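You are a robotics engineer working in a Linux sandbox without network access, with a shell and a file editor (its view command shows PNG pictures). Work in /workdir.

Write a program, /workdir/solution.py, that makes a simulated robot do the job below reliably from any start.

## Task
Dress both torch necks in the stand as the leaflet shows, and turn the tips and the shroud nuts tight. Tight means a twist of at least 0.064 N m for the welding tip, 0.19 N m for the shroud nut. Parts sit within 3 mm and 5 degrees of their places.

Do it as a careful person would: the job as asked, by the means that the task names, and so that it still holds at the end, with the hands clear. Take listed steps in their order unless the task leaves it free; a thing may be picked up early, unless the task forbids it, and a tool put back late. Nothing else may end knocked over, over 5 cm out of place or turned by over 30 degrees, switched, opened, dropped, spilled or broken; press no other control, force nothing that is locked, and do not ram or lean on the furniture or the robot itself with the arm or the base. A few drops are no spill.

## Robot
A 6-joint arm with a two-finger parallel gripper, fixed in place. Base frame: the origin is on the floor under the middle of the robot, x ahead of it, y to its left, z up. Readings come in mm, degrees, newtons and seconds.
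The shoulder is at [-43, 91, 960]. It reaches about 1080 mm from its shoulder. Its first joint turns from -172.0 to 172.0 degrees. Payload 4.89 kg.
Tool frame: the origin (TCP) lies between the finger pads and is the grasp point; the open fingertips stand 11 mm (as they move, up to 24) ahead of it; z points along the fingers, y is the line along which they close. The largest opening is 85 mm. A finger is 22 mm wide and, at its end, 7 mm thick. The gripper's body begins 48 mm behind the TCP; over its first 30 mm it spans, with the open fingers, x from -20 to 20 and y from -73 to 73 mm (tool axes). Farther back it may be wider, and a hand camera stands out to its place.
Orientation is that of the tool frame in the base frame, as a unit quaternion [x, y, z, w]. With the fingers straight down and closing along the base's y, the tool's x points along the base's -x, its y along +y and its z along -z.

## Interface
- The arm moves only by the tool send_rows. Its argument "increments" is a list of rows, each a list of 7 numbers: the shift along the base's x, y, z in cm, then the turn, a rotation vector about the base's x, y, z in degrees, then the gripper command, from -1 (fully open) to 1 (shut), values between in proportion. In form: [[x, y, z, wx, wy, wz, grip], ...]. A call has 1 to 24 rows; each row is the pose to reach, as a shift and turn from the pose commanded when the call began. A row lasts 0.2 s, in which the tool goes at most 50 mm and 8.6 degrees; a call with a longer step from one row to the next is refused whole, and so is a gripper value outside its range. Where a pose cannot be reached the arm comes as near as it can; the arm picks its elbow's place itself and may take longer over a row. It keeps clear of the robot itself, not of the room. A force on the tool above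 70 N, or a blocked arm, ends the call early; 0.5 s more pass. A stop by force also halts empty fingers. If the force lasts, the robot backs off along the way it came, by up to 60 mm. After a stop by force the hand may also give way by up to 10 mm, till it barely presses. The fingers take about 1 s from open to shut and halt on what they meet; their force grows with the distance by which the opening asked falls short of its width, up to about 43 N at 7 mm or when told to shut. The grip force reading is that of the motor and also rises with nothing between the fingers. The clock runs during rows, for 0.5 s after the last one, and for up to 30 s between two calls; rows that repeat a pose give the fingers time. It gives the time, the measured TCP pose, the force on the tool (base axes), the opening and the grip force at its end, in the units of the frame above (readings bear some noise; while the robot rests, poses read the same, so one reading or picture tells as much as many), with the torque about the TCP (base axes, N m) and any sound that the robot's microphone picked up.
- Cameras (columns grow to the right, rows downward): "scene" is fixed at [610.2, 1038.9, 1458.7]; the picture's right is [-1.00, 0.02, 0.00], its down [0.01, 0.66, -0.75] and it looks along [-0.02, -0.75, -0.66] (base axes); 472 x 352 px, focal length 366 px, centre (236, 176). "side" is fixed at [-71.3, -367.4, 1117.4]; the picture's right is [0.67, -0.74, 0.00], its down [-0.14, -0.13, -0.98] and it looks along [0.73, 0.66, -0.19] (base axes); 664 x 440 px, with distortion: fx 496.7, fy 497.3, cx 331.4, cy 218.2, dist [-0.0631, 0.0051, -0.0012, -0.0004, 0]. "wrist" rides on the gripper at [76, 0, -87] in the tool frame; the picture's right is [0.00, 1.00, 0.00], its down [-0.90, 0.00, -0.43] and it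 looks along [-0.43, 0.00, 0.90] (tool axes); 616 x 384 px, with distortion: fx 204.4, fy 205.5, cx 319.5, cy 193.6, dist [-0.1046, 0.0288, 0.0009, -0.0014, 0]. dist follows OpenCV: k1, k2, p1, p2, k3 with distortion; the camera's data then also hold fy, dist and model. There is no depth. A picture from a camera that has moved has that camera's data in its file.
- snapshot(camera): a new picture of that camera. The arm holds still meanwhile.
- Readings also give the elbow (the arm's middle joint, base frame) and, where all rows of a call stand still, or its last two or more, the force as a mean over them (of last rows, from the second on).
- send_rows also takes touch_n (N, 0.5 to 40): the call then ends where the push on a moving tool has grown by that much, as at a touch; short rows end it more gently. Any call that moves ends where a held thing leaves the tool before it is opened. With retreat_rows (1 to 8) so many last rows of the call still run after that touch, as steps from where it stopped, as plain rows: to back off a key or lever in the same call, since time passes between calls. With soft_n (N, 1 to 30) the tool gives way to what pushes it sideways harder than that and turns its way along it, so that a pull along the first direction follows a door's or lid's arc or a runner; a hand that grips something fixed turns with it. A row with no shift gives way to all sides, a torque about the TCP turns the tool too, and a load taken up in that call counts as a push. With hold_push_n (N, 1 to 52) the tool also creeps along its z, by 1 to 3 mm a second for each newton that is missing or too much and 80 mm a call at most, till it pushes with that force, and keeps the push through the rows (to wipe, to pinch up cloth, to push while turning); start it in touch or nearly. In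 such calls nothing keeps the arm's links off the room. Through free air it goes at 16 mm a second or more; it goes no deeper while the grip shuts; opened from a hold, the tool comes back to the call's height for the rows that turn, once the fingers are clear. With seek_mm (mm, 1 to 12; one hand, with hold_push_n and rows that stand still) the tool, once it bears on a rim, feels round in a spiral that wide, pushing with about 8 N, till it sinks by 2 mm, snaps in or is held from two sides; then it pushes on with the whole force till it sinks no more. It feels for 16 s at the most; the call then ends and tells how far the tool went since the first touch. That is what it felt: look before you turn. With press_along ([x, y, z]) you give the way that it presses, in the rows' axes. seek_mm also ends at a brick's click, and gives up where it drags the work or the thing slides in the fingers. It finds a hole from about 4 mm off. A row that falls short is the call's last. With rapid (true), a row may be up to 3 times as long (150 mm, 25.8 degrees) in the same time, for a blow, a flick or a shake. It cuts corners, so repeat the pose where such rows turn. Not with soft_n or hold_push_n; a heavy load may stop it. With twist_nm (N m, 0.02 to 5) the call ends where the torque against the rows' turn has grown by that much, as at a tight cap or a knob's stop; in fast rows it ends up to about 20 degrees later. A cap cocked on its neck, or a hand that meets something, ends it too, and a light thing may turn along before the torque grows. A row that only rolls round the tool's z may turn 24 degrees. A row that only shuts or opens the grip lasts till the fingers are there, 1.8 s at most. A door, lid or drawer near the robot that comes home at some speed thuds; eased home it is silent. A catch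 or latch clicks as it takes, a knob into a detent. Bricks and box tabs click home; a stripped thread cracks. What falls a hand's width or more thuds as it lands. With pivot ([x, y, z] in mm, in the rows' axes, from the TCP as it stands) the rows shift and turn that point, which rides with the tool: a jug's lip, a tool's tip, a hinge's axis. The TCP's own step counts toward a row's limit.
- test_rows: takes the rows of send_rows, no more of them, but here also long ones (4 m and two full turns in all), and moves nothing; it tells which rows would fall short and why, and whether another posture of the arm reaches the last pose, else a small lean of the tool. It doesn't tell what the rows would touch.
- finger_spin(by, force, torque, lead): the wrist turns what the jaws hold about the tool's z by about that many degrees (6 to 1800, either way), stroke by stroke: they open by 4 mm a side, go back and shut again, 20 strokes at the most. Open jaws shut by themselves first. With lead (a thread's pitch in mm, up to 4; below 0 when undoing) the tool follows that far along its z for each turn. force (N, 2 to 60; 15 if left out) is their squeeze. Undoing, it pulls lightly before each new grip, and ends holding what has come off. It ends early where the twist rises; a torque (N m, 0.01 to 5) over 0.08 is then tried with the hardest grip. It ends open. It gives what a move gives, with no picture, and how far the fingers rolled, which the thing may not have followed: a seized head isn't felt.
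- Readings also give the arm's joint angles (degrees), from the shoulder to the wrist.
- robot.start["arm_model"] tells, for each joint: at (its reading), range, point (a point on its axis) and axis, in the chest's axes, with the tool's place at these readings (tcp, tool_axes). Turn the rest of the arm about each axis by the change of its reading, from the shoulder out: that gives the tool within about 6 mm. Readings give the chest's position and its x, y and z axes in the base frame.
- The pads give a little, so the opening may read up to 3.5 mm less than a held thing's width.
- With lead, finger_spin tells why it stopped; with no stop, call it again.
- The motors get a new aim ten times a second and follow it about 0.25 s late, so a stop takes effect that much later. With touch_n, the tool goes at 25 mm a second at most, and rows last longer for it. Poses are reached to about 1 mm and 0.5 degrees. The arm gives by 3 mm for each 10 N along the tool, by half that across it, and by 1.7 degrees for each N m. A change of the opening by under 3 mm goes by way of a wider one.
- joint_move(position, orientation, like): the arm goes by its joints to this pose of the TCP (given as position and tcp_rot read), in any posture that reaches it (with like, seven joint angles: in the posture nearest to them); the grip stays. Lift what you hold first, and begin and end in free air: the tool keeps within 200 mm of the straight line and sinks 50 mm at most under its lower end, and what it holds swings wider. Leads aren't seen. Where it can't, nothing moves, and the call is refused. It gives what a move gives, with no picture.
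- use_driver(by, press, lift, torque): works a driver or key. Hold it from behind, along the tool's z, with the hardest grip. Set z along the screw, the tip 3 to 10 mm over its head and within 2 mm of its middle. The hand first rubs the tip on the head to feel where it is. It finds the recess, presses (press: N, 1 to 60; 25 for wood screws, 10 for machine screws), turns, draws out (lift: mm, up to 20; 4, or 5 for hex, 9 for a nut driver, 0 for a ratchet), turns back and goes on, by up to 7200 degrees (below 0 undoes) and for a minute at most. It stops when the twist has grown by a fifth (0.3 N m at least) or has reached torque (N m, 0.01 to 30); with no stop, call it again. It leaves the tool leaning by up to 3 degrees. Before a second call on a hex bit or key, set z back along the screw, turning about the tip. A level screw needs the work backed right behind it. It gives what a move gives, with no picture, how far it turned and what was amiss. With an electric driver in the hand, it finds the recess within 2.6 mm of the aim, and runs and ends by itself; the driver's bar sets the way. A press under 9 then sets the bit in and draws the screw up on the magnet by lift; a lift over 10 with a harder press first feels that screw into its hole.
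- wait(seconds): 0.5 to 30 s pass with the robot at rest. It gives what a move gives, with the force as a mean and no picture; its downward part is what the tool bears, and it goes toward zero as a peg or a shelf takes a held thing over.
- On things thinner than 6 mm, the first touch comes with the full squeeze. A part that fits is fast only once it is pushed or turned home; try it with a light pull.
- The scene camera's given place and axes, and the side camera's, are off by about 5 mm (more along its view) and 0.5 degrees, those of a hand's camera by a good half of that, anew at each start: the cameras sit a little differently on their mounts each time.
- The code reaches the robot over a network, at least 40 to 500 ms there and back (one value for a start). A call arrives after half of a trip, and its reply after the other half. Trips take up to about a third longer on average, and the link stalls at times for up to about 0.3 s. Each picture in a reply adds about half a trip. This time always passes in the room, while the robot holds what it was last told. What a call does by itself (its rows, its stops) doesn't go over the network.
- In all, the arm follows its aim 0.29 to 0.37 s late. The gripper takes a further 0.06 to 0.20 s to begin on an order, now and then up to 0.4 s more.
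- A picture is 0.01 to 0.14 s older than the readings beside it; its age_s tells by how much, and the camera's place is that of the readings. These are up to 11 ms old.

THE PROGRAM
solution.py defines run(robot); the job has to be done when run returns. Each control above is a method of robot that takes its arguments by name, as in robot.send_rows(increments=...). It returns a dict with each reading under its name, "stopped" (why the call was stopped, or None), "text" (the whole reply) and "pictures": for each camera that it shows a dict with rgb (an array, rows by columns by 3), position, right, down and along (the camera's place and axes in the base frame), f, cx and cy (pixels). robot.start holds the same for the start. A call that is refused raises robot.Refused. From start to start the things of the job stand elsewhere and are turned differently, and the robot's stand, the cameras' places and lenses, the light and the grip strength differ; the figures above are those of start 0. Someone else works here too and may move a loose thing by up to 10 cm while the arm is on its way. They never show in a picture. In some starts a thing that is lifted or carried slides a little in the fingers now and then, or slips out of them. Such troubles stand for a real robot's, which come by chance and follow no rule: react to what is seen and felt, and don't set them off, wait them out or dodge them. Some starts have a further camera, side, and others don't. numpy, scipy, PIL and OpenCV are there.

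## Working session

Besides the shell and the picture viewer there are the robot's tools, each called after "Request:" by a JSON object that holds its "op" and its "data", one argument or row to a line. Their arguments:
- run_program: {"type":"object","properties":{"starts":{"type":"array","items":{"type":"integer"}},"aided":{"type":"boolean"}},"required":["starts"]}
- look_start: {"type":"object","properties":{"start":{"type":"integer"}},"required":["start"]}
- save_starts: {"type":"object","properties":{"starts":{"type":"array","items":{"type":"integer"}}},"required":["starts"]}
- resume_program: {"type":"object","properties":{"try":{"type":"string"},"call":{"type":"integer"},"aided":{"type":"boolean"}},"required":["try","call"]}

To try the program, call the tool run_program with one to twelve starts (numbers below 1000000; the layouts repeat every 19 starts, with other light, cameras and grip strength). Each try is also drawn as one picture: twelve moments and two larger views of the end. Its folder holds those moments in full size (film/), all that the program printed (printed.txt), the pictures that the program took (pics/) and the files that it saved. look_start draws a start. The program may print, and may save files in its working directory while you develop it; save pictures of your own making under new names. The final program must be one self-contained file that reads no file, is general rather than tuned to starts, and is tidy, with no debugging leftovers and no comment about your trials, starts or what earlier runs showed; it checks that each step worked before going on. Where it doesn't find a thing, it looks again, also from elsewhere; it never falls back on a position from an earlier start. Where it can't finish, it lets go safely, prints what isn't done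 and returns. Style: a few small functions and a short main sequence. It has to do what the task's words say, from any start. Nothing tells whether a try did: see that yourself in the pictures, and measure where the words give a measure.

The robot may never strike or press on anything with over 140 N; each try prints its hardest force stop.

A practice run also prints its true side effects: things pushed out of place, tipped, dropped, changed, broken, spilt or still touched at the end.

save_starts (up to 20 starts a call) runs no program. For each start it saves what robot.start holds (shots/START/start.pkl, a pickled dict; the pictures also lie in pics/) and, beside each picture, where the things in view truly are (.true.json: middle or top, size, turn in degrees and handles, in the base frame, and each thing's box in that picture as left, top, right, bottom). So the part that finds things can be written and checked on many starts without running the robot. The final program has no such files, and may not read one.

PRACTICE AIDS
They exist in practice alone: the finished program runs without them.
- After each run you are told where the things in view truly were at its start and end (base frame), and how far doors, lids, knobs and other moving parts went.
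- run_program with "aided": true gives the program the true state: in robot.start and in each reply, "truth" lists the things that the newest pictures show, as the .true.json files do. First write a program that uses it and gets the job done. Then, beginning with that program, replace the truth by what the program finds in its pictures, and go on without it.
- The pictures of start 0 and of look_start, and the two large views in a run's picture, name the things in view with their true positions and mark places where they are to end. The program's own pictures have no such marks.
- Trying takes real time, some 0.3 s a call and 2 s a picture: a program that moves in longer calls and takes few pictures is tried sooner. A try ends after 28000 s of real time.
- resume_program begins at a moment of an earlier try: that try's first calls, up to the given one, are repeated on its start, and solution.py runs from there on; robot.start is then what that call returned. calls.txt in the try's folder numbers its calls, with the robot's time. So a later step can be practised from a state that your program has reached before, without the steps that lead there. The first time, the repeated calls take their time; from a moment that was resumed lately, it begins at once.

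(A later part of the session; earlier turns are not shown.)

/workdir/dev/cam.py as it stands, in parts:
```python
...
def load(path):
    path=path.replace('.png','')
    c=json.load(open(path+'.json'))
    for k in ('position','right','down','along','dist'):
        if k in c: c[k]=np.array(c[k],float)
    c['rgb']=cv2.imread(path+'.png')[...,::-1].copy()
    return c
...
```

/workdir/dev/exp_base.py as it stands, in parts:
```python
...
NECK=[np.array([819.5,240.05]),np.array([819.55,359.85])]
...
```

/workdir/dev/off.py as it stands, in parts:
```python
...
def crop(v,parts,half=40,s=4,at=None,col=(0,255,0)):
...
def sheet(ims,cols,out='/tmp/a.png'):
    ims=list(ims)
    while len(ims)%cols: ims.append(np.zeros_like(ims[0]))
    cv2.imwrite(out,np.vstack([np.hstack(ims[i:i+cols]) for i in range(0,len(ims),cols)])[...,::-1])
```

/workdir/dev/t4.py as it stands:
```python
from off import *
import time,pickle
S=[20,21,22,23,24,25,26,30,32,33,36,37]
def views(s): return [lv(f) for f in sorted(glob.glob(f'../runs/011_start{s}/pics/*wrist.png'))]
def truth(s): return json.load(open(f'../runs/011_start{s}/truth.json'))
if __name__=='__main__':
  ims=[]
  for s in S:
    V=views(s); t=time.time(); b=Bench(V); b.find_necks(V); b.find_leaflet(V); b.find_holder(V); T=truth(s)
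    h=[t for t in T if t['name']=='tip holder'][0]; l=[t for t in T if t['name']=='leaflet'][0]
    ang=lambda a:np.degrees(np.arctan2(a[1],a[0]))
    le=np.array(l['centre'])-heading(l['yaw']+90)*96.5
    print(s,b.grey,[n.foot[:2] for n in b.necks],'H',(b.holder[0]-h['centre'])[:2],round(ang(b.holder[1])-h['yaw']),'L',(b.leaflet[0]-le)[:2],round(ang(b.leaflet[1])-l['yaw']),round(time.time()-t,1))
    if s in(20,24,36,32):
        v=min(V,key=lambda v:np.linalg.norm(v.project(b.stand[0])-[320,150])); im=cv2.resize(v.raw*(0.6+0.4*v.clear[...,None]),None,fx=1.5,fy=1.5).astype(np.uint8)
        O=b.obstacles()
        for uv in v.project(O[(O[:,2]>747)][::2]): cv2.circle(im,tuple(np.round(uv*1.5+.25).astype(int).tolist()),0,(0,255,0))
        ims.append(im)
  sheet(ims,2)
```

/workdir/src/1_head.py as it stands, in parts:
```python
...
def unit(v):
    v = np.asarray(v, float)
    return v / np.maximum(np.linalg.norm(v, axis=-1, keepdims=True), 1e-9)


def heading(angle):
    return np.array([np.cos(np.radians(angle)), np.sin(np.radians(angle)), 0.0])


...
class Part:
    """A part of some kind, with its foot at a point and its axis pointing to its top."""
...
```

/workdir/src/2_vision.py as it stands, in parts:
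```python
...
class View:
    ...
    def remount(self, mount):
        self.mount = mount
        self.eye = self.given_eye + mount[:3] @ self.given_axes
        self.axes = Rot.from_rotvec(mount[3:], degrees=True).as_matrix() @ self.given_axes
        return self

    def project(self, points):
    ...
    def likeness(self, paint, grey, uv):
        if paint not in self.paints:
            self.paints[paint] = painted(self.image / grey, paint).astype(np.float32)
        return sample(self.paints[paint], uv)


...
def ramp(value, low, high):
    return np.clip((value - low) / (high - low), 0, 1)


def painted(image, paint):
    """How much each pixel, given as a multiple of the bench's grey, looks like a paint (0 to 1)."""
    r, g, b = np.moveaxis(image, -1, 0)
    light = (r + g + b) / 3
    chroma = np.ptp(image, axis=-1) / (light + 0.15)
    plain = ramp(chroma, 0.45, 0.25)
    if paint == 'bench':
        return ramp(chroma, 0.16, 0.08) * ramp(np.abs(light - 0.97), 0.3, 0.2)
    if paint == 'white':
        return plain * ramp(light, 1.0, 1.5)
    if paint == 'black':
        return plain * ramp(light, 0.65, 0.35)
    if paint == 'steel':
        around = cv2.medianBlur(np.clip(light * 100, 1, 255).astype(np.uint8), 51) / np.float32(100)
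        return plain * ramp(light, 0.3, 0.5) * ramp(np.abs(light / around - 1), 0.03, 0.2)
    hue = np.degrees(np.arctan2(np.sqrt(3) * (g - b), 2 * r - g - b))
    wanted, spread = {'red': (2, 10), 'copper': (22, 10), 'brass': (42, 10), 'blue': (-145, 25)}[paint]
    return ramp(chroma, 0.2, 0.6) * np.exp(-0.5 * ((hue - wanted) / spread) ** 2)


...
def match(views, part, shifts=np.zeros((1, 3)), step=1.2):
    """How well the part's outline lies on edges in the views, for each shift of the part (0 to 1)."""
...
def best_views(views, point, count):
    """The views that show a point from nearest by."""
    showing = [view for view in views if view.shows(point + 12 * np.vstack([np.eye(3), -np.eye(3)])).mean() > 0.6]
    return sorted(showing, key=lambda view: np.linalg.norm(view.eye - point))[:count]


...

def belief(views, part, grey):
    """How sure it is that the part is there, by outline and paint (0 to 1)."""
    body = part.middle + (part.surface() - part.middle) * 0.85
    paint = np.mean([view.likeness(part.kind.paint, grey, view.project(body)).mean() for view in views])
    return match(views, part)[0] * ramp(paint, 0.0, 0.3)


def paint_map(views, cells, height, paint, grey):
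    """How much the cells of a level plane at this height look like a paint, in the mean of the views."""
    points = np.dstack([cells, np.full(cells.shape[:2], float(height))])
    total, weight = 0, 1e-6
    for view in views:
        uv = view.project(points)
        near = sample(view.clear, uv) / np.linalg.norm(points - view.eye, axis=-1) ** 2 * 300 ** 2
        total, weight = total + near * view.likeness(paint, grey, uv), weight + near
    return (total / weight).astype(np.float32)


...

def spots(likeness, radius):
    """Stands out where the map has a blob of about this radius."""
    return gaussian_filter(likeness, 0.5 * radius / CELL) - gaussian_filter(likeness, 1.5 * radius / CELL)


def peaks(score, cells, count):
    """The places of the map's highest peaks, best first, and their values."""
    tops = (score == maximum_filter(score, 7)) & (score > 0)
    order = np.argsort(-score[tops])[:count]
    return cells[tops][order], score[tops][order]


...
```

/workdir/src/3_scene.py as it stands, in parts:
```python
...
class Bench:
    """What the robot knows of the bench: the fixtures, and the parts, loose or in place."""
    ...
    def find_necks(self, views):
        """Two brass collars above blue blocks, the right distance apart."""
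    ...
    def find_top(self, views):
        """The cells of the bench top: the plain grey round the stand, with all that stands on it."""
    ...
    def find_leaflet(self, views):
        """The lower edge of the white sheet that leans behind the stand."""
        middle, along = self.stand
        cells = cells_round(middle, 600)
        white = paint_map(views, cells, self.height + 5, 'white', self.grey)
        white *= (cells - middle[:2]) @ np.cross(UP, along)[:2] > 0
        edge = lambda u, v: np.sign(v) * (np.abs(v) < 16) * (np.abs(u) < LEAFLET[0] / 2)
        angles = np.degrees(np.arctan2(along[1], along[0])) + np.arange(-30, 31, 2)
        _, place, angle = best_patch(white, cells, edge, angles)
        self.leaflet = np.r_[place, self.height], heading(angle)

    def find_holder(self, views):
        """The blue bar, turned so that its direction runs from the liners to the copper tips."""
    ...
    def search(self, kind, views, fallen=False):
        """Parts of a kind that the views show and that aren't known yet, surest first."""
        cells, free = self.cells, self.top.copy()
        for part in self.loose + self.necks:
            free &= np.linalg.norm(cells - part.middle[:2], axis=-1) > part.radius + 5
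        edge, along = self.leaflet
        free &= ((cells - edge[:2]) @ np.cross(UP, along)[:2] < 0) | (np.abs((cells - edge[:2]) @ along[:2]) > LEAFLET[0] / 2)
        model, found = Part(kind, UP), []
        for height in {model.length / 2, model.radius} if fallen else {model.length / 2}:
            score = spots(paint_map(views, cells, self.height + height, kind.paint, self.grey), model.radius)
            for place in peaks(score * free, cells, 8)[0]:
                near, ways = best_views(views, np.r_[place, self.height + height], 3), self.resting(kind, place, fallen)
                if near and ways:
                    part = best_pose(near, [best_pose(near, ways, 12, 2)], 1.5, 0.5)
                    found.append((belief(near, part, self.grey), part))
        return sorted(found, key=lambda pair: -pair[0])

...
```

```bash
cd /workdir; cat dev/exp_base.py; cat dev/t1.py; cat solution.py; nproc; free -g
```

```text
import numpy as np
from scipy.spatial.transform import Rotation as Rot
D=Rot.from_quat([0,1,0,0])
def T(yaw=0,t=0): return Rot.from_euler('z',yaw,degrees=True)*Rot.from_euler('y',-t,degrees=True)*D
def tip(w): return np.sqrt(57.15**2-(w/2-5.7)**2)-33.1
NECK=[np.array([819.5,240.05]),np.array([819.55,359.85])]
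class A:
    def __init__(s,robot):
        s.robot=robot; s.log=open('log.txt','w'); s.r=robot.start; s.sync(); s.g=-1 if s.r['grip_width']>80 else (1 if s.r['grasp_force']>5 else 1-s.r['grip_width']/42.5)
    def sync(s): s.p=np.array(s.r['position']); s.R=Rot.from_quat(s.r['tcp_rot'])
    def say(s,tag):
        r=s.r
        extra=[l for l in r['text'].split('\n') if not l.startswith(('t:','position','tcp_rot','contact_f','moment','grip_w','grasp_f','joint','elbow','chest','mean f'))]
        print(int(__import__('time').time()%10000),tag,r['t'],r['position'],'F',r.get('mean force',r['contact_force']),'M',r['moment'],'w',r['grip_width'],r['grasp_force'],'j6',r['joint angles'][6],'|'.join(extra)[:330],file=s.log,flush=True)
    def go(s,p=None,R=None,step=40,hold=0,tag=None,**kw):
        p=s.p if p is None else np.array(p,float); R=s.R if R is None else R
        while True:
            d=p-s.p; rv=(R*s.R.inv()).as_rotvec(degrees=True)
            n=int(max(np.linalg.norm(d)/step,np.linalg.norm(rv)/8))+1; k=min(n,24-hold)
            rows=[list(d*(i+1)/n/10)+list(rv*(i+1)/n)+[s.g] for i in range(k)]
            s.r=s.robot.send_rows(increments=rows+rows[-1:]*hold,**kw)
            if s.r['stopped']:
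                f=(np.array(s.r['position'])-s.p)@d/max(d@d,1e-9); s.p=s.p+d*f; break
            s.p=s.p+d*k/n; s.R=Rot.from_rotvec(rv*k/n,degrees=True)*s.R
            if k==n: break
        if tag or s.r['stopped']: s.say(tag)
        return s.r
    def z(s,z,**kw): return s.go([s.p[0],s.p[1],z],**kw)
    def grip(s,w,tag=None):
        s.g=float(np.clip(1-w/42.5,-1,1)); return s.go(hold=2,tag=tag)
    def snap(s,c='wrist'): return s.robot.snapshot(camera=c)
    def things(s,name): return [t for t in s.robot.snapshot(camera='scene')['truth'] if t['name']==name]
    def pick(s,xy,ztips,w,yaw,name,safe=990):
        s.z(safe); s.grip(w+16)
        s.jm([xy[0],xy[1],safe],T(yaw)); s.z(ztips+tip(w)+30,hold=1); s.snap()
        s.z(ztips+tip(w),step=4,touch_n=8,tag='down '+name); s.grip(0,'shut'); 
        s.z(ztips+tip(w)+55,step=6,hold=2,tag='lift'); s.snap(); s.z(safe)
    def put(s,n,z0,z1,name,yaw=0,safe=990,touch=5):
        s.jm([*NECK[n],safe],T(yaw)); s.z(z0,step=3,hold=1,tag='over '+name); s.snap()
        return s.z(z1,step=2,touch_n=touch,tag='in')
    def jm(s,p,R):
        s.r=s.robot.joint_move(position=[float(x) for x in p],orientation=list(R.as_quat()),like=s.r['joint angles']); s.p=np.array(p,float); s.R=R; s.say('jm')
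    def tr(s,name): print([(t['centre'],t['yaw'],t['tilt'],t['foot_top_z']) for t in s.snap()['truth'] if t['name']==name],file=s.log,flush=True)
    def mz(s,n=8):
        m=[s.robot.wait(seconds=0.5)['moment'][2] for i in range(n)]
        return round(np.mean(m),3),round(np.std(m),3)
    def spin(s,**kw):
        s.r=s.robot.finger_spin(**kw); s.sync(); s.g=1-s.r['grip_width']/42.5; s.say('spin %s'%kw)
from off import *
P='../runs/004_start0/pics/'
V=[lv(P+n+'_wrist') for n in '006 009 013 017 021 027 031 034'.split()]
N=[Part(NECK,[816,238,876]),Part(NECK,[816,358,876])]
F=np.zeros((11,18)); F[0,0]=F[1,1]=F[2,6]=F[3,7]=10; F[4,[2,8]]=10; F[5:,12:]=np.diag([4,4,4,.5,.5,.5])
import time;t=time.time()
N=fit(V,N,F,9); print(N[0].foot,N[1].foot,V[0].mount,time.time()-t,[match([v],N[0]) for v in V])
m=V[0].mount
ims=[]
def hand(run,n,kind,tips,w):
    v=lv(f'../runs/{run}_start0/pics/{n:03d}_wrist',w,m); v.clear=v.frame
    p=Part(kind,v.p+v.R.apply([0,0,fingertip(w)+tips]),v.R.apply([0,0,-1]))
    X,Y,Z=v.R.as_matrix().T; O=np.zeros(3)
    F=np.array([np.r_[3*X,O,O,O],np.r_[.3*Y,O,O,O],np.r_[4*Z,O,O,O],np.r_[O,3*Y,O,O]])
    q=fit([v],[p],F)[0]
    print(kind.name,n,v.R.inv().apply(q.foot-p.foot),np.degrees(v.R.inv().apply(q.axis))[:2],match([v],p),match([v],q))
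    ims.append(crop(v,[q],half=56 if kind is SHROUD else 28,s=2 if kind is SHROUD else 4) if 0 else crop(v,[q],half=60,s=3) if kind is SHROUD else crop(v,[q],half=36,s=5))
for a in [('007',10,LINER,46,8),('007',16,LINER,46,8),('007',57,RING,3,22),('007',63,RING,3,22),('007',100,DIFFUSER,5,22),('009',72,TIP,10,12),('009',77,TIP,10,12),('009',94,GUARD,3,22),('009',114,SHROUD,30,29),('009',136,NUT,2,41)]: hand(*a)
sheet(ims,5)
import numpy as np
from scipy.spatial.transform import Rotation as Rot
D=Rot.from_quat([0,1,0,0])
def T(yaw=0,t=0): return Rot.from_euler('z',yaw,degrees=True)*Rot.from_euler('y',-t,degrees=True)*D
def tip(w): return np.sqrt(57.15**2-(w/2-5.7)**2)-33.1
NECK=[np.array([819.5,240.05]),np.array([819.55,359.85])]
class A:
    def __init__(s,robot):
        s.robot=robot; s.log=open('log.txt','w'); s.r=robot.start; s.sync(); s.g=-1 if s.r['grip_width']>80 else (1 if s.r['grasp_force']>5 else 1-s.r['grip_width']/42.5)
    def sync(s): s.p=np.array(s.r['position']); s.R=Rot.from_quat(s.r['tcp_rot'])
    def say(s,tag):
        r=s.r
        extra=[l for l in r['text'].split('\n') if not l.startswith(('t:','position','tcp_rot','contact_f','moment','grip_w','grasp_f','joint','elbow','chest','mean f'))]
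        print(int(__import__('time').time()%10000),tag,r['t'],r['position'],'F',r.get('mean force',r['contact_force']),'M',r['moment'],'w',r['grip_width'],r['grasp_force'],'j6',r['joint angles'][6],'|'.join(extra)[:330],file=s.log,flush=True)
    def go(s,p=None,R=None,step=40,hold=0,tag=None,**kw):
        p=s.p if p is None else np.array(p,float); R=s.R if R is None else R
        while True:
            d=p-s.p; rv=(R*s.R.inv()).as_rotvec(degrees=True)
            n=int(max(np.linalg.norm(d)/step,np.linalg.norm(rv)/8))+1; k=min(n,24-hold)
            rows=[list(d*(i+1)/n/10)+list(rv*(i+1)/n)+[s.g] for i in range(k)]
            s.r=s.robot.send_rows(increments=rows+rows[-1:]*hold,**kw)
            if s.r['stopped']:
                f=(np.array(s.r['position'])-s.p)@d/max(d@d,1e-9); s.p=s.p+d*f; break
            s.p=s.p+d*k/n; s.R=Rot.from_rotvec(rv*k/n,degrees=True)*s.R
            if k==n: break
        if tag or s.r['stopped']: s.say(tag)
        return s.r
    def z(s,z,**kw): return s.go([s.p[0],s.p[1],z],**kw)
    def grip(s,w,tag=None):
        s.g=float(np.clip(1-w/42.5,-1,1)); return s.go(hold=2,tag=tag)
    def snap(s,c='wrist'): return s.robot.snapshot(camera=c)
    def things(s,name): return [t for t in s.robot.snapshot(camera='scene')['truth'] if t['name']==name]
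    def pick(s,xy,ztips,w,yaw,name,safe=990):
        s.z(safe); s.grip(w+16)
        s.jm([xy[0],xy[1],safe],T(yaw)); s.z(ztips+tip(w)+30,hold=1); s.snap()
        s.z(ztips+tip(w),step=4,touch_n=8,tag='down '+name); s.grip(0,'shut'); 
        s.z(ztips+tip(w)+55,step=6,hold=2,tag='lift'); s.snap(); s.z(safe)
    def put(s,n,z0,z1,name,yaw=0,safe=990,touch=5):
        s.jm([*NECK[n],safe],T(yaw)); s.z(z0,step=3,hold=1,tag='over '+name); s.snap()
        return s.z(z1,step=2,touch_n=touch,tag='in')
    def jm(s,p,R):
        s.r=s.robot.joint_move(position=[float(x) for x in p],orientation=list(R.as_quat()),like=s.r['joint angles']); s.p=np.array(p,float); s.R=R; s.say('jm')
    def tr(s,name): print([(t['centre'],t['yaw'],t['tilt'],t['foot_top_z']) for t in s.snap()['truth'] if t['name']==name],file=s.log,flush=True)
    def mz(s,n=8):
        m=[s.robot.wait(seconds=0.5)['moment'][2] for i in range(n)]
        return round(np.mean(m),3),round(np.std(m),3)
    def spin(s,**kw):
        s.r=s.robot.finger_spin(**kw); s.sync(); s.g=1-s.r['grip_width']/42.5; s.say('spin %s'%kw)
def run(robot):
    try: run2(robot)
    except Exception: import traceback; open('err.txt','w').write(traceback.format_exc())
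def run2(robot):
    a=A(robot); ev=open('ev.txt','w')
    np.set_printoptions(suppress=True,precision=1,sign=' ',floatmode='fixed')
    def err(r): return np.r_[np.array(r['position'])-a.p,(Rot.from_quat(r['tcp_rot'])*a.R.inv()).as_rotvec(degrees=True)]
    def rep(tag,n=2):
        e=[err(a.r)]+[err(robot.wait(seconds=0.5))[:3] for i in range(n)]
        print(tag,a.r['t'],*e,file=ev,flush=True)
    a.z(1100); rep('up')
    a.go([700,100,1000],T(10)); rep('fast',4)
    a.z(900); rep('fastz')
    a.z(1000); rep('fastz')
    a.z(900,step=20); rep('z20')
    a.z(1000,step=10); rep('z10')
    a.z(950,step=5); rep('z5')
    a.z(920,step=3); rep('z3')
    a.z(900,step=2); rep('z2')
    a.z(880,step=2,touch_n=8); rep('z2t')
    a.z(1000); rep('fastz')
    a.go(hold=3); rep('still')
    a.go(hold=3); rep('still')
    a.jm([720,-50,1000],T(0)); rep('jm')
    a.jm([720,-50,990],T(0)); rep('jm')
    a.jm([720,-50,990],T(0)); rep('jm0')
    a.z(970,step=3); rep('z3')
    a.go([723,-50,970],step=3); rep('x3')
    a.go([723,-48,970],step=3); rep('y2')
    a.go([722,-48,970],step=3); rep('x-1')
    a.z(940,step=3); rep('z3')
    a.z(1000,step=40,hold=4); rep('fast+hold')
    a.z(900,step=40,hold=4); rep('fast+hold')
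    for k in range(3):
        rows=[[0,0,z/10,0,0,0,a.g] for z in (-1)**k*np.array([10,35,65,85,93,96,98,99,100])]
        a.r=robot.send_rows(increments=rows); a.p=a.p+[0,0,100*(-1)**k]; rep('ease')
2
               total        used        free      shared  buff/cache   available
Mem:               3           0           3           0           0           3
Swap:              0           0           0
```

View /workdir/start0/pics/000_side.png

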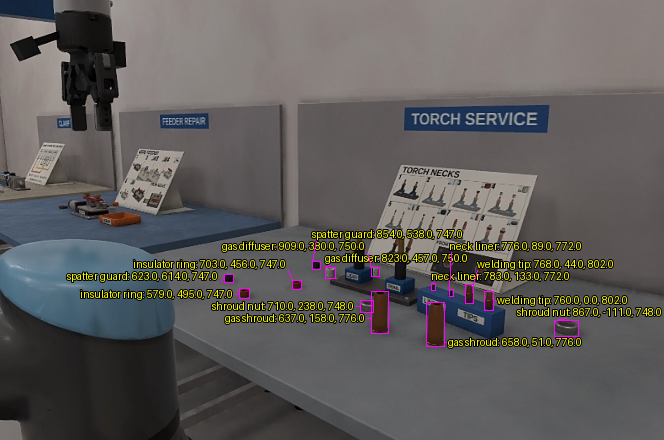

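```bash
cd /workdir/dev; cat > t6.py <<'E'
from t4 import *
K={k.name:k for k in STEPS}; ims=[]
for s in S:
    V=views(s); T=truth(s)
    for nm in('gas diffuser','shroud nut','spatter guard'):
        for t in [t for t in T if t['name']==nm]:
            p=Part(K[nm],t['centre'][:2]+[740]); v=best_views(V,p.middle,1)[0]
            ims.append(crop(v,[],half=22,s=3,at=p.middle))
sheet(ims,12)
E
python3 t6.py
```

```text
(no output)
```

View /tmp/a.png

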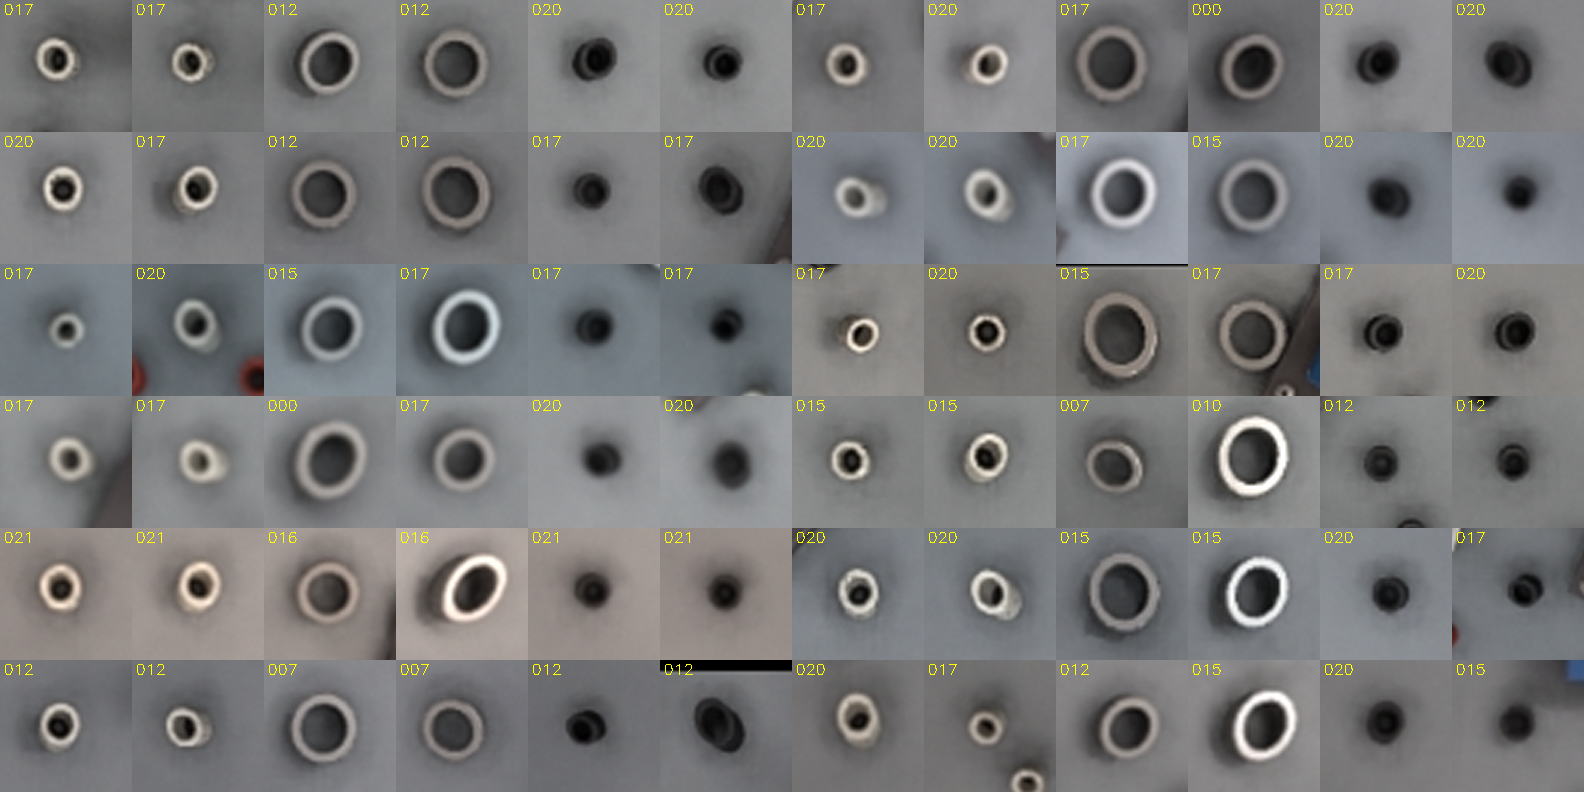

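```bash
cd /workdir; python3 - <<'E'
import re
p='src/2_vision.py'; s=open(p).read()
a=s.index('def spots('); b=s.index('def peaks(')
s=s[:a]+'''def spots(likeness, radius):
    """Stands out where the map has a blob of about this radius, but not along lines and edges."""
    sigma = radius / CELL
    xx, yy, xy = (gaussian_filter(likeness, sigma, order) for order in ((2, 0), (0, 2), (1, 1)))
    return np.maximum(-(xx + yy) - np.hypot(xx - yy, 2 * xy), 0) * sigma ** 2


'''+s[b:]
open(p,'w').write(s)
E
cd dev; time python3 t5.py
```

```text
20 0.59/0.19 e0  0.49/0.09 e1  0.60/0.41 e1  0.00/0.30 e0  0.60/0.23 e1 4.6 [ 2.61 -0.8   3.01  0.35 -0.15  0.22]
21 0.61/0.25 e0  0.52/0.10 e1  0.58/0.48 e1  0.00/0.27 e0  0.00/0.36 e3 4.8 [ 3.57 -2.01 -0.56  0.39 -0.1  -0.18]
22 0.54/0.13 e1  0.61/0.12 e1  0.46/0.42 e1  0.00/0.29 e0  0.58/0.33 e1 5.7 [-0.96  5.18  0.54 -0.17 -0.4  -0.27]
23 0.55/0.17 e1  0.58/0.12 e1  0.50/0.49 e1  0.00/0.32 e0  0.62/0.40 e1 5.7 [ 0.78  2.39 -5.73  0.4   0.15 -0.18]
24 0.53/0.20 e1  0.56/0.13 e1  0.55/0.50 e1  0.00/0.29 e0  0.62/0.31 e1 5.5 [ 0.03  2.12 -0.14 -0.01  0.01  0.17]
25 0.57/0.13 e1  0.62/0.08 e1  0.61/0.37 e1  0.00/0.28 e2  0.00/0.28 e0 6.4 [ 1.72 -2.29 -2.27  0.1   0.21 -0.13]
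26 0.57/0.14 e1  0.55/0.14 e1  0.47/0.51 e2  0.00/0.33 e0  0.62/0.41 e1 6.3 [-2.59  1.62 -5.47  0.27 -0.09 -0.03]
30 0.61/0.35 e0  0.57/0.13 e1  0.62/0.41 e1  0.00/0.31 e0  0.50/0.29 e1 6.1 [ 1.62 -0.37  4.27 -0.18 -0.07 -0.28]
32 0.57/0.15 e1  0.60/0.14 e1  0.63/0.46 e0  0.00/0.28 e0  0.65/0.41 e1 6.2 [ 2.24  0.99  3.18 -0.02  0.09 -0.09]
33 0.56/0.21 e1  0.57/0.13 e1  0.53/0.42 e1  0.00/0.30 e0  0.64/0.38 e1 5.8 [-1.71  1.56 -6.47  0.31  0.07 -0.19]
36 0.58/0.13 e1  0.61/0.12 e1  0.60/0.36 e0  0.00/0.25 e0  0.52/0.30 e1 6.1 [ 3.83  0.12 -0.88 -0.04 -0.18  0.04]
37 0.54/0.15 e1  0.59/0.10 e1  0.60/0.43 e0  0.00/0.31 e0  0.64/0.28 e1 6.5 [ 1.36  2.48  3.12 -0.3   0.1   0.27]
real	3m12.735s
user	3m36.438s
sys	0m2.467s
```

```bash
cd /workdir/dev; cat > t7.py <<'E'
from t4 import *
K={k.name:k for k in STEPS}
import pickle
def prep(s):
    V=views(s); T=truth(s); f=f'/tmp/b{s}.pk'
    b=Bench(V)
    if os.path.exists(f):
        m,n,b.cells,b.top,b.leaflet,b.holder=pickle.load(open(f,'rb')); b.necks=[Part(NECK,x) for x in n]
        for v in V: v.remount(m)
    else:
        P=[Part(K[t['name']],t['centre'][:2]+[740]) for t in T if t['name'] in('insulator ring','gas shroud','spatter guard')]
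        F=np.zeros((6,6*len(P)+6)); F[:,-6:]=np.diag([4,4,4,.5,.5,.5]); fit(V,P,F,5)
        b.find_necks(V); b.find_top(V); b.find_leaflet(V); b.find_holder(V)
        pickle.dump((V[0].mount,[n.foot for n in b.necks],b.cells,b.top,b.leaflet,b.holder),open(f,'wb'))
    return V,T,b
if __name__=='__main__':
  ims=[]
  for s in (20,25,30):
    V,T,b=prep(s)
    for k,h in((DIFFUSER,15),(NUT,10),(GUARD,7)):
        m=paint_map(V,b.cells,740+h,k.paint,b.grey); sp=spots(m,Part(k,UP).radius)
        im=np.dstack([m*255,m*255*b.top,np.clip(sp*2000,0,255)]).astype(np.uint8)
        for t in T:
            if t['name']==k.name: cv2.circle(im,tuple(((np.array(t['centre'][:2])-b.cells[0,0])/3).astype(int)[::-1].tolist()),12,(0,255,0))
        ims.append(im[::-1,::-1][150:470])
  sheet(ims,3)
E
time python3 t7.py
```

```text
real	0m34.658s
user	0m39.961s
sys	0m0.932s
```

View /tmp/a.png

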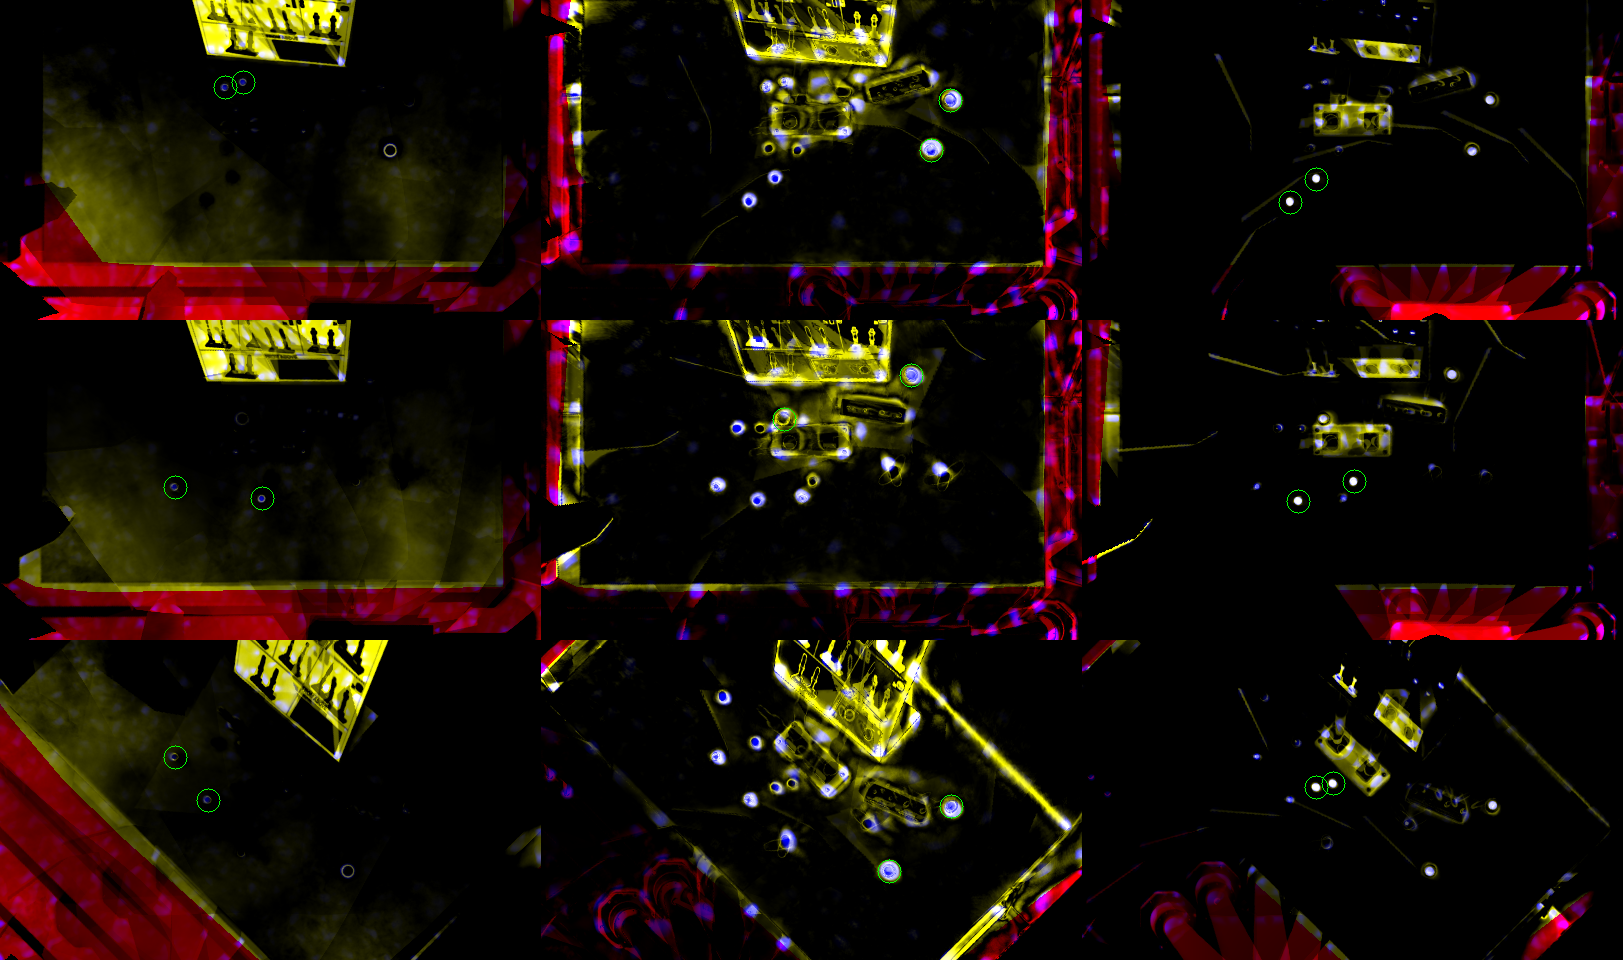

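```bash
cd /workdir; python3 - <<'E'
p='src/2_vision.py'; s=open(p).read()
a=s.index("    if paint == 'white':"); b=s.index("    hue = ")
s=s[:a]+'''    if paint == 'paper':
        return plain * ramp(light, 1.0, 1.5)
    if paint == 'steel':
        return plain * ramp(light, 0.6, 0.8) * ramp(light / cv2.GaussianBlur(light, (0, 0), 3), 1.03, 1.15)
    if paint in ('white', 'black'):
        light /= np.clip(cv2.medianBlur(np.clip(light * 100, 0, 255).astype(np.uint8), 41), 65, 140) / np.float32(100)
        return plain * (ramp(light, 1.05, 1.3) if paint == 'white' else ramp(light, 0.65, 0.4))
'''+s[b:]
a=s.index("def belief("); b=s.index("def paint_map(")
s=s[:a]+'''def belief(views, part, grey):
    """How sure it is that the part is there, by outline and paint (0 to 1)."""
    surface, paint = part.surface() - part.middle, 0
    for view in views:
        inside = view.likeness(part.kind.paint, grey, view.project(part.middle + 0.85 * surface))
        around = view.likeness(part.kind.paint, grey, view.project(part.middle + unit(surface) * (part.radius + part.length)))
        paint += (inside.mean() - around.mean()) / len(views)
    return match(views, part)[0] * ramp(paint, 0.0, 0.2 if part.kind.paint in ('white', 'steel') else 0.5)


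'''+s[b:]
open(p,'w').write(s)
p='src/3_scene.py'; s=open(p).read()
s=s.replace("self.height + 5, 'white'","self.height + 5, 'paper'")
s=s.replace("for height in {model.length / 2, model.radius} if fallen else {model.length / 2}:","for height in (0.75 * model.length, model.radius)[:1 + fallen]:")
open(p,'w').write(s)
E
cd dev; cat > t5.py <<'E'
from t7 import *
cv2.setNumThreads(1)
for s in S[int(sys.argv[1])::2]:
    V,T,b=prep(s); t=time.time(); out=[]
    for k in (RING,SHROUD,GUARD,DIFFUSER,NUT):
        F=b.search(k,V); good=[];bad=[(0,'')];err=0
        for c in [t['centre'] for t in T if t['name']==k.name]:
            m=[(sc,p) for sc,p in F if np.linalg.norm(p.middle-c)<9]
            good.append(m[0][0] if m else 0)
            if m: err=max(err,np.linalg.norm(m[0][1].middle-c))
        bad+=[(sc,min(T,key=lambda t:np.linalg.norm(p.middle-t['centre']))['name'][-5:]) for sc,p in F if min(np.linalg.norm(p.middle-t['centre']) for t in T if t['name']==k.name)>=9]
        out.append('%.2f/%.2f %5s e%.0f'%(min(good),*max(bad),err))
    print(s,'  '.join(out),round(time.time()-t,1))
E
export OMP_NUM_THREADS=1; python3 t5.py 0 & python3 t5.py 1; wait
```

```text
21 0.61/0.12 hroud e0  0.52/0.05 liner e1  0.58/0.48 d nut e1  0.00/0.27 hroud e0  0.68/0.29 guard e1 6.3
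23 0.53/0.08 hroud e1  0.58/0.07 d nut e1  0.50/0.49 d nut e0  0.00/0.31 liner e1  0.62/0.27 fuser e1 6.8
25 0.57/0.06 hroud e1  0.62/0.07 d nut e1  0.61/0.36 d nut e1  0.00/0.27 fuser e2  0.58/0.35 guard e2 8.0
30 0.61/0.35 aflet e0  0.57/0.06 guard e1  0.62/0.30 d nut e1  0.00/0.29 aflet e0  0.50/0.27 aflet e1 8.7
33 0.56/0.10 hroud e1  0.57/0.13  ring e1  0.60/0.42 d nut e1  0.52/0.27 older e0  0.64/0.32 guard e1 8.6
37 0.54/0.07 hroud e1  0.59/0.06  ring e1  0.60/0.43 d nut e0  0.43/0.29 guard e1  0.64/0.26 fuser e1 8.9
20 0.59/0.08 hroud e0  0.49/0.05 hroud e1  0.60/0.41 d nut e1  0.56/0.27 liner e0  0.60/0.21 liner e1 7.2
22 0.54/0.06 hroud e1  0.61/0.07 fuser e1  0.46/0.42 d nut e1  0.00/0.25 liner e0  0.58/0.40 guard e1 5.5
24 0.53/0.09 hroud e1  0.56/0.07 guard e1  0.55/0.50 d nut e1  0.00/0.28 liner e1  0.62/0.25 aflet e1 7.2
26 0.54/0.05 hroud e1  0.55/0.07 guard e1  0.47/0.54 d nut e2  0.42/0.31 older e1  0.63/0.25 older e1 8.7
32 0.57/0.06 hroud e1  0.60/0.07 hroud e1  0.63/0.47 d nut e0  0.00/0.26 d nut e0  0.65/0.40 guard e1 8.2
36 0.58/0.06 hroud e1  0.61/0.06  ring e1  0.60/0.33 d nut e1  0.00/0.28 guard e0  0.52/0.33 guard e1 8.6
```

```bash
cd /workdir/dev; cat > t8.py <<'E'
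from t7 import *
ims=[]
for s in (21,23,25,30,22,24):
    V,T,b=prep(s); k=DIFFUSER
    m=paint_map(V,b.cells,755,k.paint,b.grey); sp=spots(m,11)
    im=np.dstack([m*255,m*255*b.top,np.clip(sp*2000,0,255)]).astype(np.uint8)
    for t in T:
        if t['name']==k.name:
            ij=((np.array(t['centre'][:2])-b.cells[0,0])/3).astype(int); cv2.circle(im,tuple(ij[::-1].tolist()),12,(0,255,0))
            p=Part(k,t['centre'][:2]+[740]); near=best_views(V,p.middle,3)
            print(s,sp[ij[0]-3:ij[0]+4,ij[1]-3:ij[1]+4].max(),match(near,p),belief(near,p,b.grey),[round(float(v.likeness('white',b.grey,v.project(p.at(20)+9.3*np.array([heading(a) for a in range(0,360,30)]))).mean()),2) for v in near])
    ims.append(im[::-1,::-1][150:470])
sheet(ims,3)
E
python3 t8.py
```

```text
21 0.19205004 [0.51] 0.51431584 [0.98, 0.63, 0.4]
21 0.13248748 [0.51] 0.5110331 [0.79, 0.3, 0.77]
23 0.213018 [0.47] 0.46701297 [0.84, 0.53]
23 0.2096525 [0.45] 0.45486832 [1.0, 0.58, 0.31]
25 0.18974008 [0.52] 0.5225409 [0.81, 0.65, 0.67]
25 0.13989061 [0.57] 0.5703926 [0.82, 0.68, 0.44]
30 0.12809534 [0.55] 0.5546748 [0.92, 0.41, 0.17]
30 0.15693599 [0.62] 0.6234363 [0.94, 0.58, 0.77]
22 0.14481352 [0.6] 0.60315955 [0.97, 0.66, 0.64]
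22 0.190594 [0.62] 0.61615163 [0.94, 0.78, 0.8]
24 0.123979196 [0.52] 0.5172383 [0.51, 0.9, 0.18]
24 0.22743653 [0.51] 0.5113582 [0.98, 0.86, 0.08]
```

View /tmp/a.png

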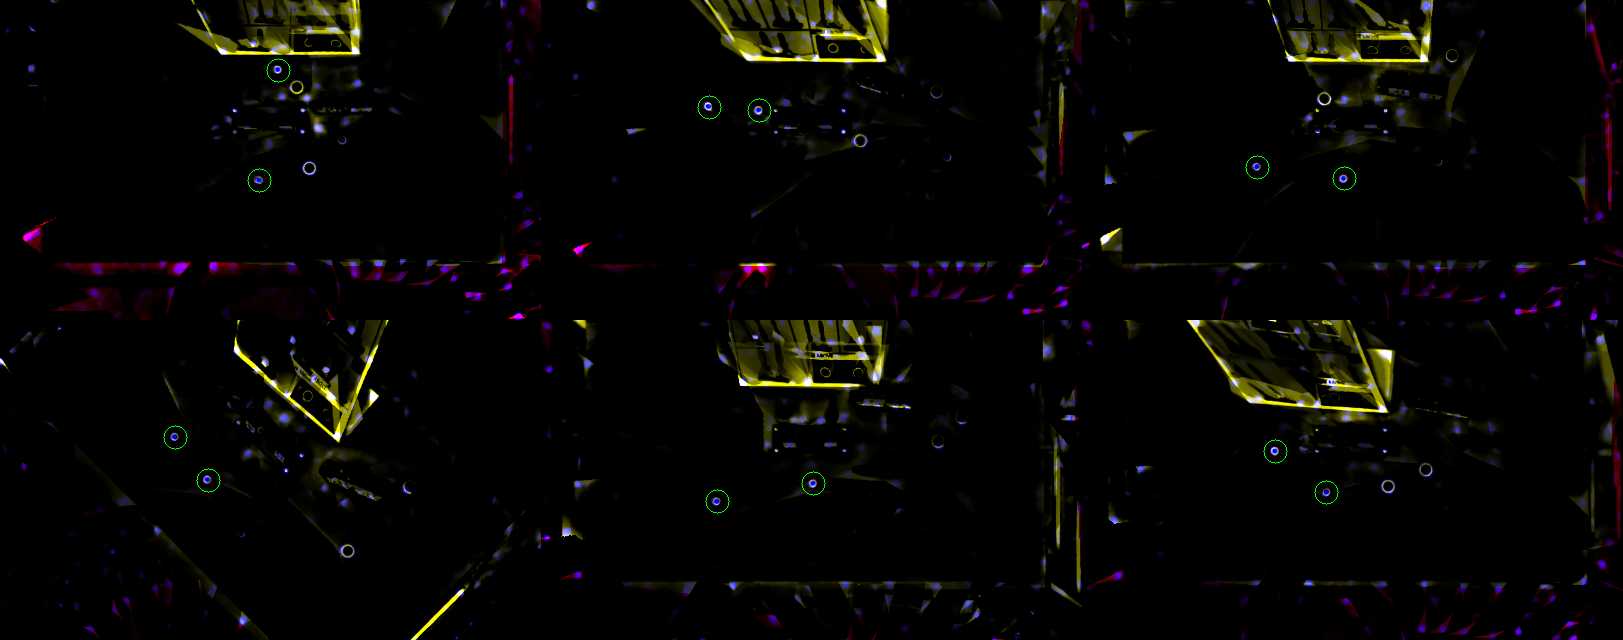

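```bash
cd /workdir; grep -h "spin" runs/00[789]*/log.txt runs/010*/log.txt | cut -c1-520 | head -40; python3 - <<'E'
import pickle
s=pickle.load(open('/workdir/shots/0/start.pkl','rb'))
print(s.keys()); 
import pprint; pprint.pprint(s['arm_model'],width=200)
import json; print(json.load(open('/workdir/runs/011_start20/truth.json'))[:4])
E
```

```text
spin 260.5 [819.9, 240.0, 904.2] F [0.06, -0.12, 0.13] M [-0.01, 0.01, -0.02] w 18.8 0.0 j6 7.8 fingers rolled: 720.0|strokes: 6
spin 320.8 [819.9, 239.9, 902.0] F [-0.05, -0.04, 0.17] M [0.04, -0.01, 0.03] w 18.8 0.0 j6 -2.0 fingers rolled: 681.0|strokes: 7|stopped: the twist at the wrist rose to the torque asked for
spin 333.6 [819.9, 239.9, 902.0] F [-0.15, -0.1, 0.0] M [0.03, -0.02, -0.03] w 18.8 0.1 j6 0.9 fingers rolled: 1.0|strokes: 2|stopped: the twist at the wrist rose to the torque asked for
spin {'by': 1800, 'force': 15, 'torque': 0.05, 'lead': 1.25} 184.0 [819.3, 239.5, 905.2] F [-0.23, 0.13, -0.13] M [0.0, -0.01, -0.01] w 18.7 0.1 j6 148.2 fingers rolled: 1040.0|strokes: 7
spin {'by': 360, 'force': 15, 'torque': 0.12, 'lead': 1.25} 213.7 [820.4, 240.3, 903.5] F [-0.2, 0.12, -0.13] M [-0.01, 0.0, 0.01] w 18.7 0.1 j6 148.3 fingers rolled: 360.0|strokes: 3
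spin {'by': 720, 'force': 15, 'torque': 0.07, 'lead': 1.5} 347.8 [819.6, 240.1, 864.8] F [0.05, 0.09, 0.11] M [0.03, 0.01, -0.01] w 61.0 0.1 j6 37.2 fingers rolled: 257.0|strokes: 4|stopped: the twist at the wrist rose to the torque asked for
spin {'by': 720, 'force': 15, 'torque': 0.07, 'lead': 1.5} 379.2 [820.0, 239.9, 864.8] F [0.07, -0.15, 0.21] M [-0.02, 0.04, -0.01] w 61.0 0.1 j6 58.6 fingers rolled: 114.0|strokes: 4|stopped: the twist at the wrist rose to the torque asked for
spin {'by': 720, 'force': 15, 'torque': 0.07, 'lead': 1.5} 395.5 [820.1, 240.0, 864.8] F [0.22, -0.08, 0.1] M [-0.01, -0.02, 0.02] w 61.0 0.0 j6 98.5 fingers rolled: 34.0|strokes: 2|stopped: the twist at the wrist rose to the torque asked for
8736 spin {'by': 1200, 'force': 15, 'torque': 0.05, 'lead': 1.25} 91.5 [819.8, 240.0, 904.3] F [-0.11, -0.07, 0.03] M [0.01, 0.01, 0.03] w 18.8 0.0 j6 148.2 fingers rolled: 1040.0|strokes: 7
8765 spin {'by': 600, 'force': 15, 'torque': 0.05, 'lead': 1.25} 136.9 [820.4, 240.1, 902.8] F [-0.02, 0.13, -0.05] M [-0.01, 0.01, -0.01] w 18.8 0.0 j6 -5.1 fingers rolled: 382.0|strokes: 5|stopped: the twist at the wrist rose to the torque asked for
8782 spin {'by': 360, 'force': 15, 'torque': 0.07} 123.2 [819.8, 240.1, 865.1] F [0.02, 0.13, -0.02] M [-0.01, -0.01, 0.01] w 60.7 0.0 j6 8.0 fingers rolled: 360.0|strokes: 4
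8822 spin {'by': 360, 'force': 15, 'torque': 0.07} 153.7 [820.0, 240.3, 864.7] F [0.12, -0.01, 0.03] M [-0.03, 0.0, -0.04] w 60.7 0.1 j6 32.4 fingers rolled: 162.0|strokes: 4|stopped: the twist at the wrist rose to the torque asked for
dict_keys(['stopped', 'text', 't', 'position', 'tcp_rot', 'contact_force', 'moment', 'grip_width', 'grasp_force', 'joint angles', 'elbow', 'chest position', 'chest axes', 'pictures', 'arm_model'])
{'at': [48.51, -12.36, 0.0, 103.87, 91.5, 90.0, 48.51],
 'axis': [[0.0, 0.0, 1.0], [-0.7491, 0.6625, 0.0], [0.0, 0.0, 0.0], [-0.7491, 0.6625, 0.0], [0.7491, -0.6625, 0.0], [-0.6625, -0.7491, 0.0001], [-0.0001, 0.0, -1.0]],
 'point': [[60.0, 0.0, 0.0], [-43.4, 91.4, 0.0], [-43.4, 91.4, 0.0], [-5.5, -63.5, 415.2], [254.1, 230.0, 404.8], [159.0, 314.2, 404.8], [225.2, 389.1, 304.8]],
 'range': [[-170.0, 170.0], [-95.0, 112.0], [0.0, 0.0], [2.0, 164.0], [-66.0, 273.0], [-170.0, 170.0], [-175.0, 175.0]],
 'slides': [False, False, False, False, False, False, False],
 'tcp': [225.2, 389.1, 162.8],
 'tool_axes': [[-1.0, -0.0001, 0.0001], [0.0, 1.0, 0.0], [-0.0001, 0.0, -1.0]]}
[{'name': 'insulator ring', 'centre': [628.0, 290.0, 747.0], 'size': [22.0, 22.0, 14.0], 'yaw': 137.0, 'tilt': 0, 'foot_top_z': [740.0, 754.0]}, {'name': 'gas diffuser', 'centre': [833.0, 330.0, 750.0], 'size': [22.0, 22.0, 20.0], 'yaw': -179.0, 'tilt': 0, 'foot_top_z': [740.0, 760.0]}, {'name': 'spatter guard', 'centre': [544.0, 357.0, 747.0], 'size': [22.0, 22.0, 14.0], 'yaw': -47.0, 'tilt': 0, 'foot_top_z': [740.0, 754.0]}, {'name': 'gas shroud', 'centre': [781.0, 280.0, 776.0], 'size': [32.0, 32.0, 73.0], 'yaw': 46.0, 'tilt': 0, 'foot_top_z': [740.0, 813.0]}]
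```

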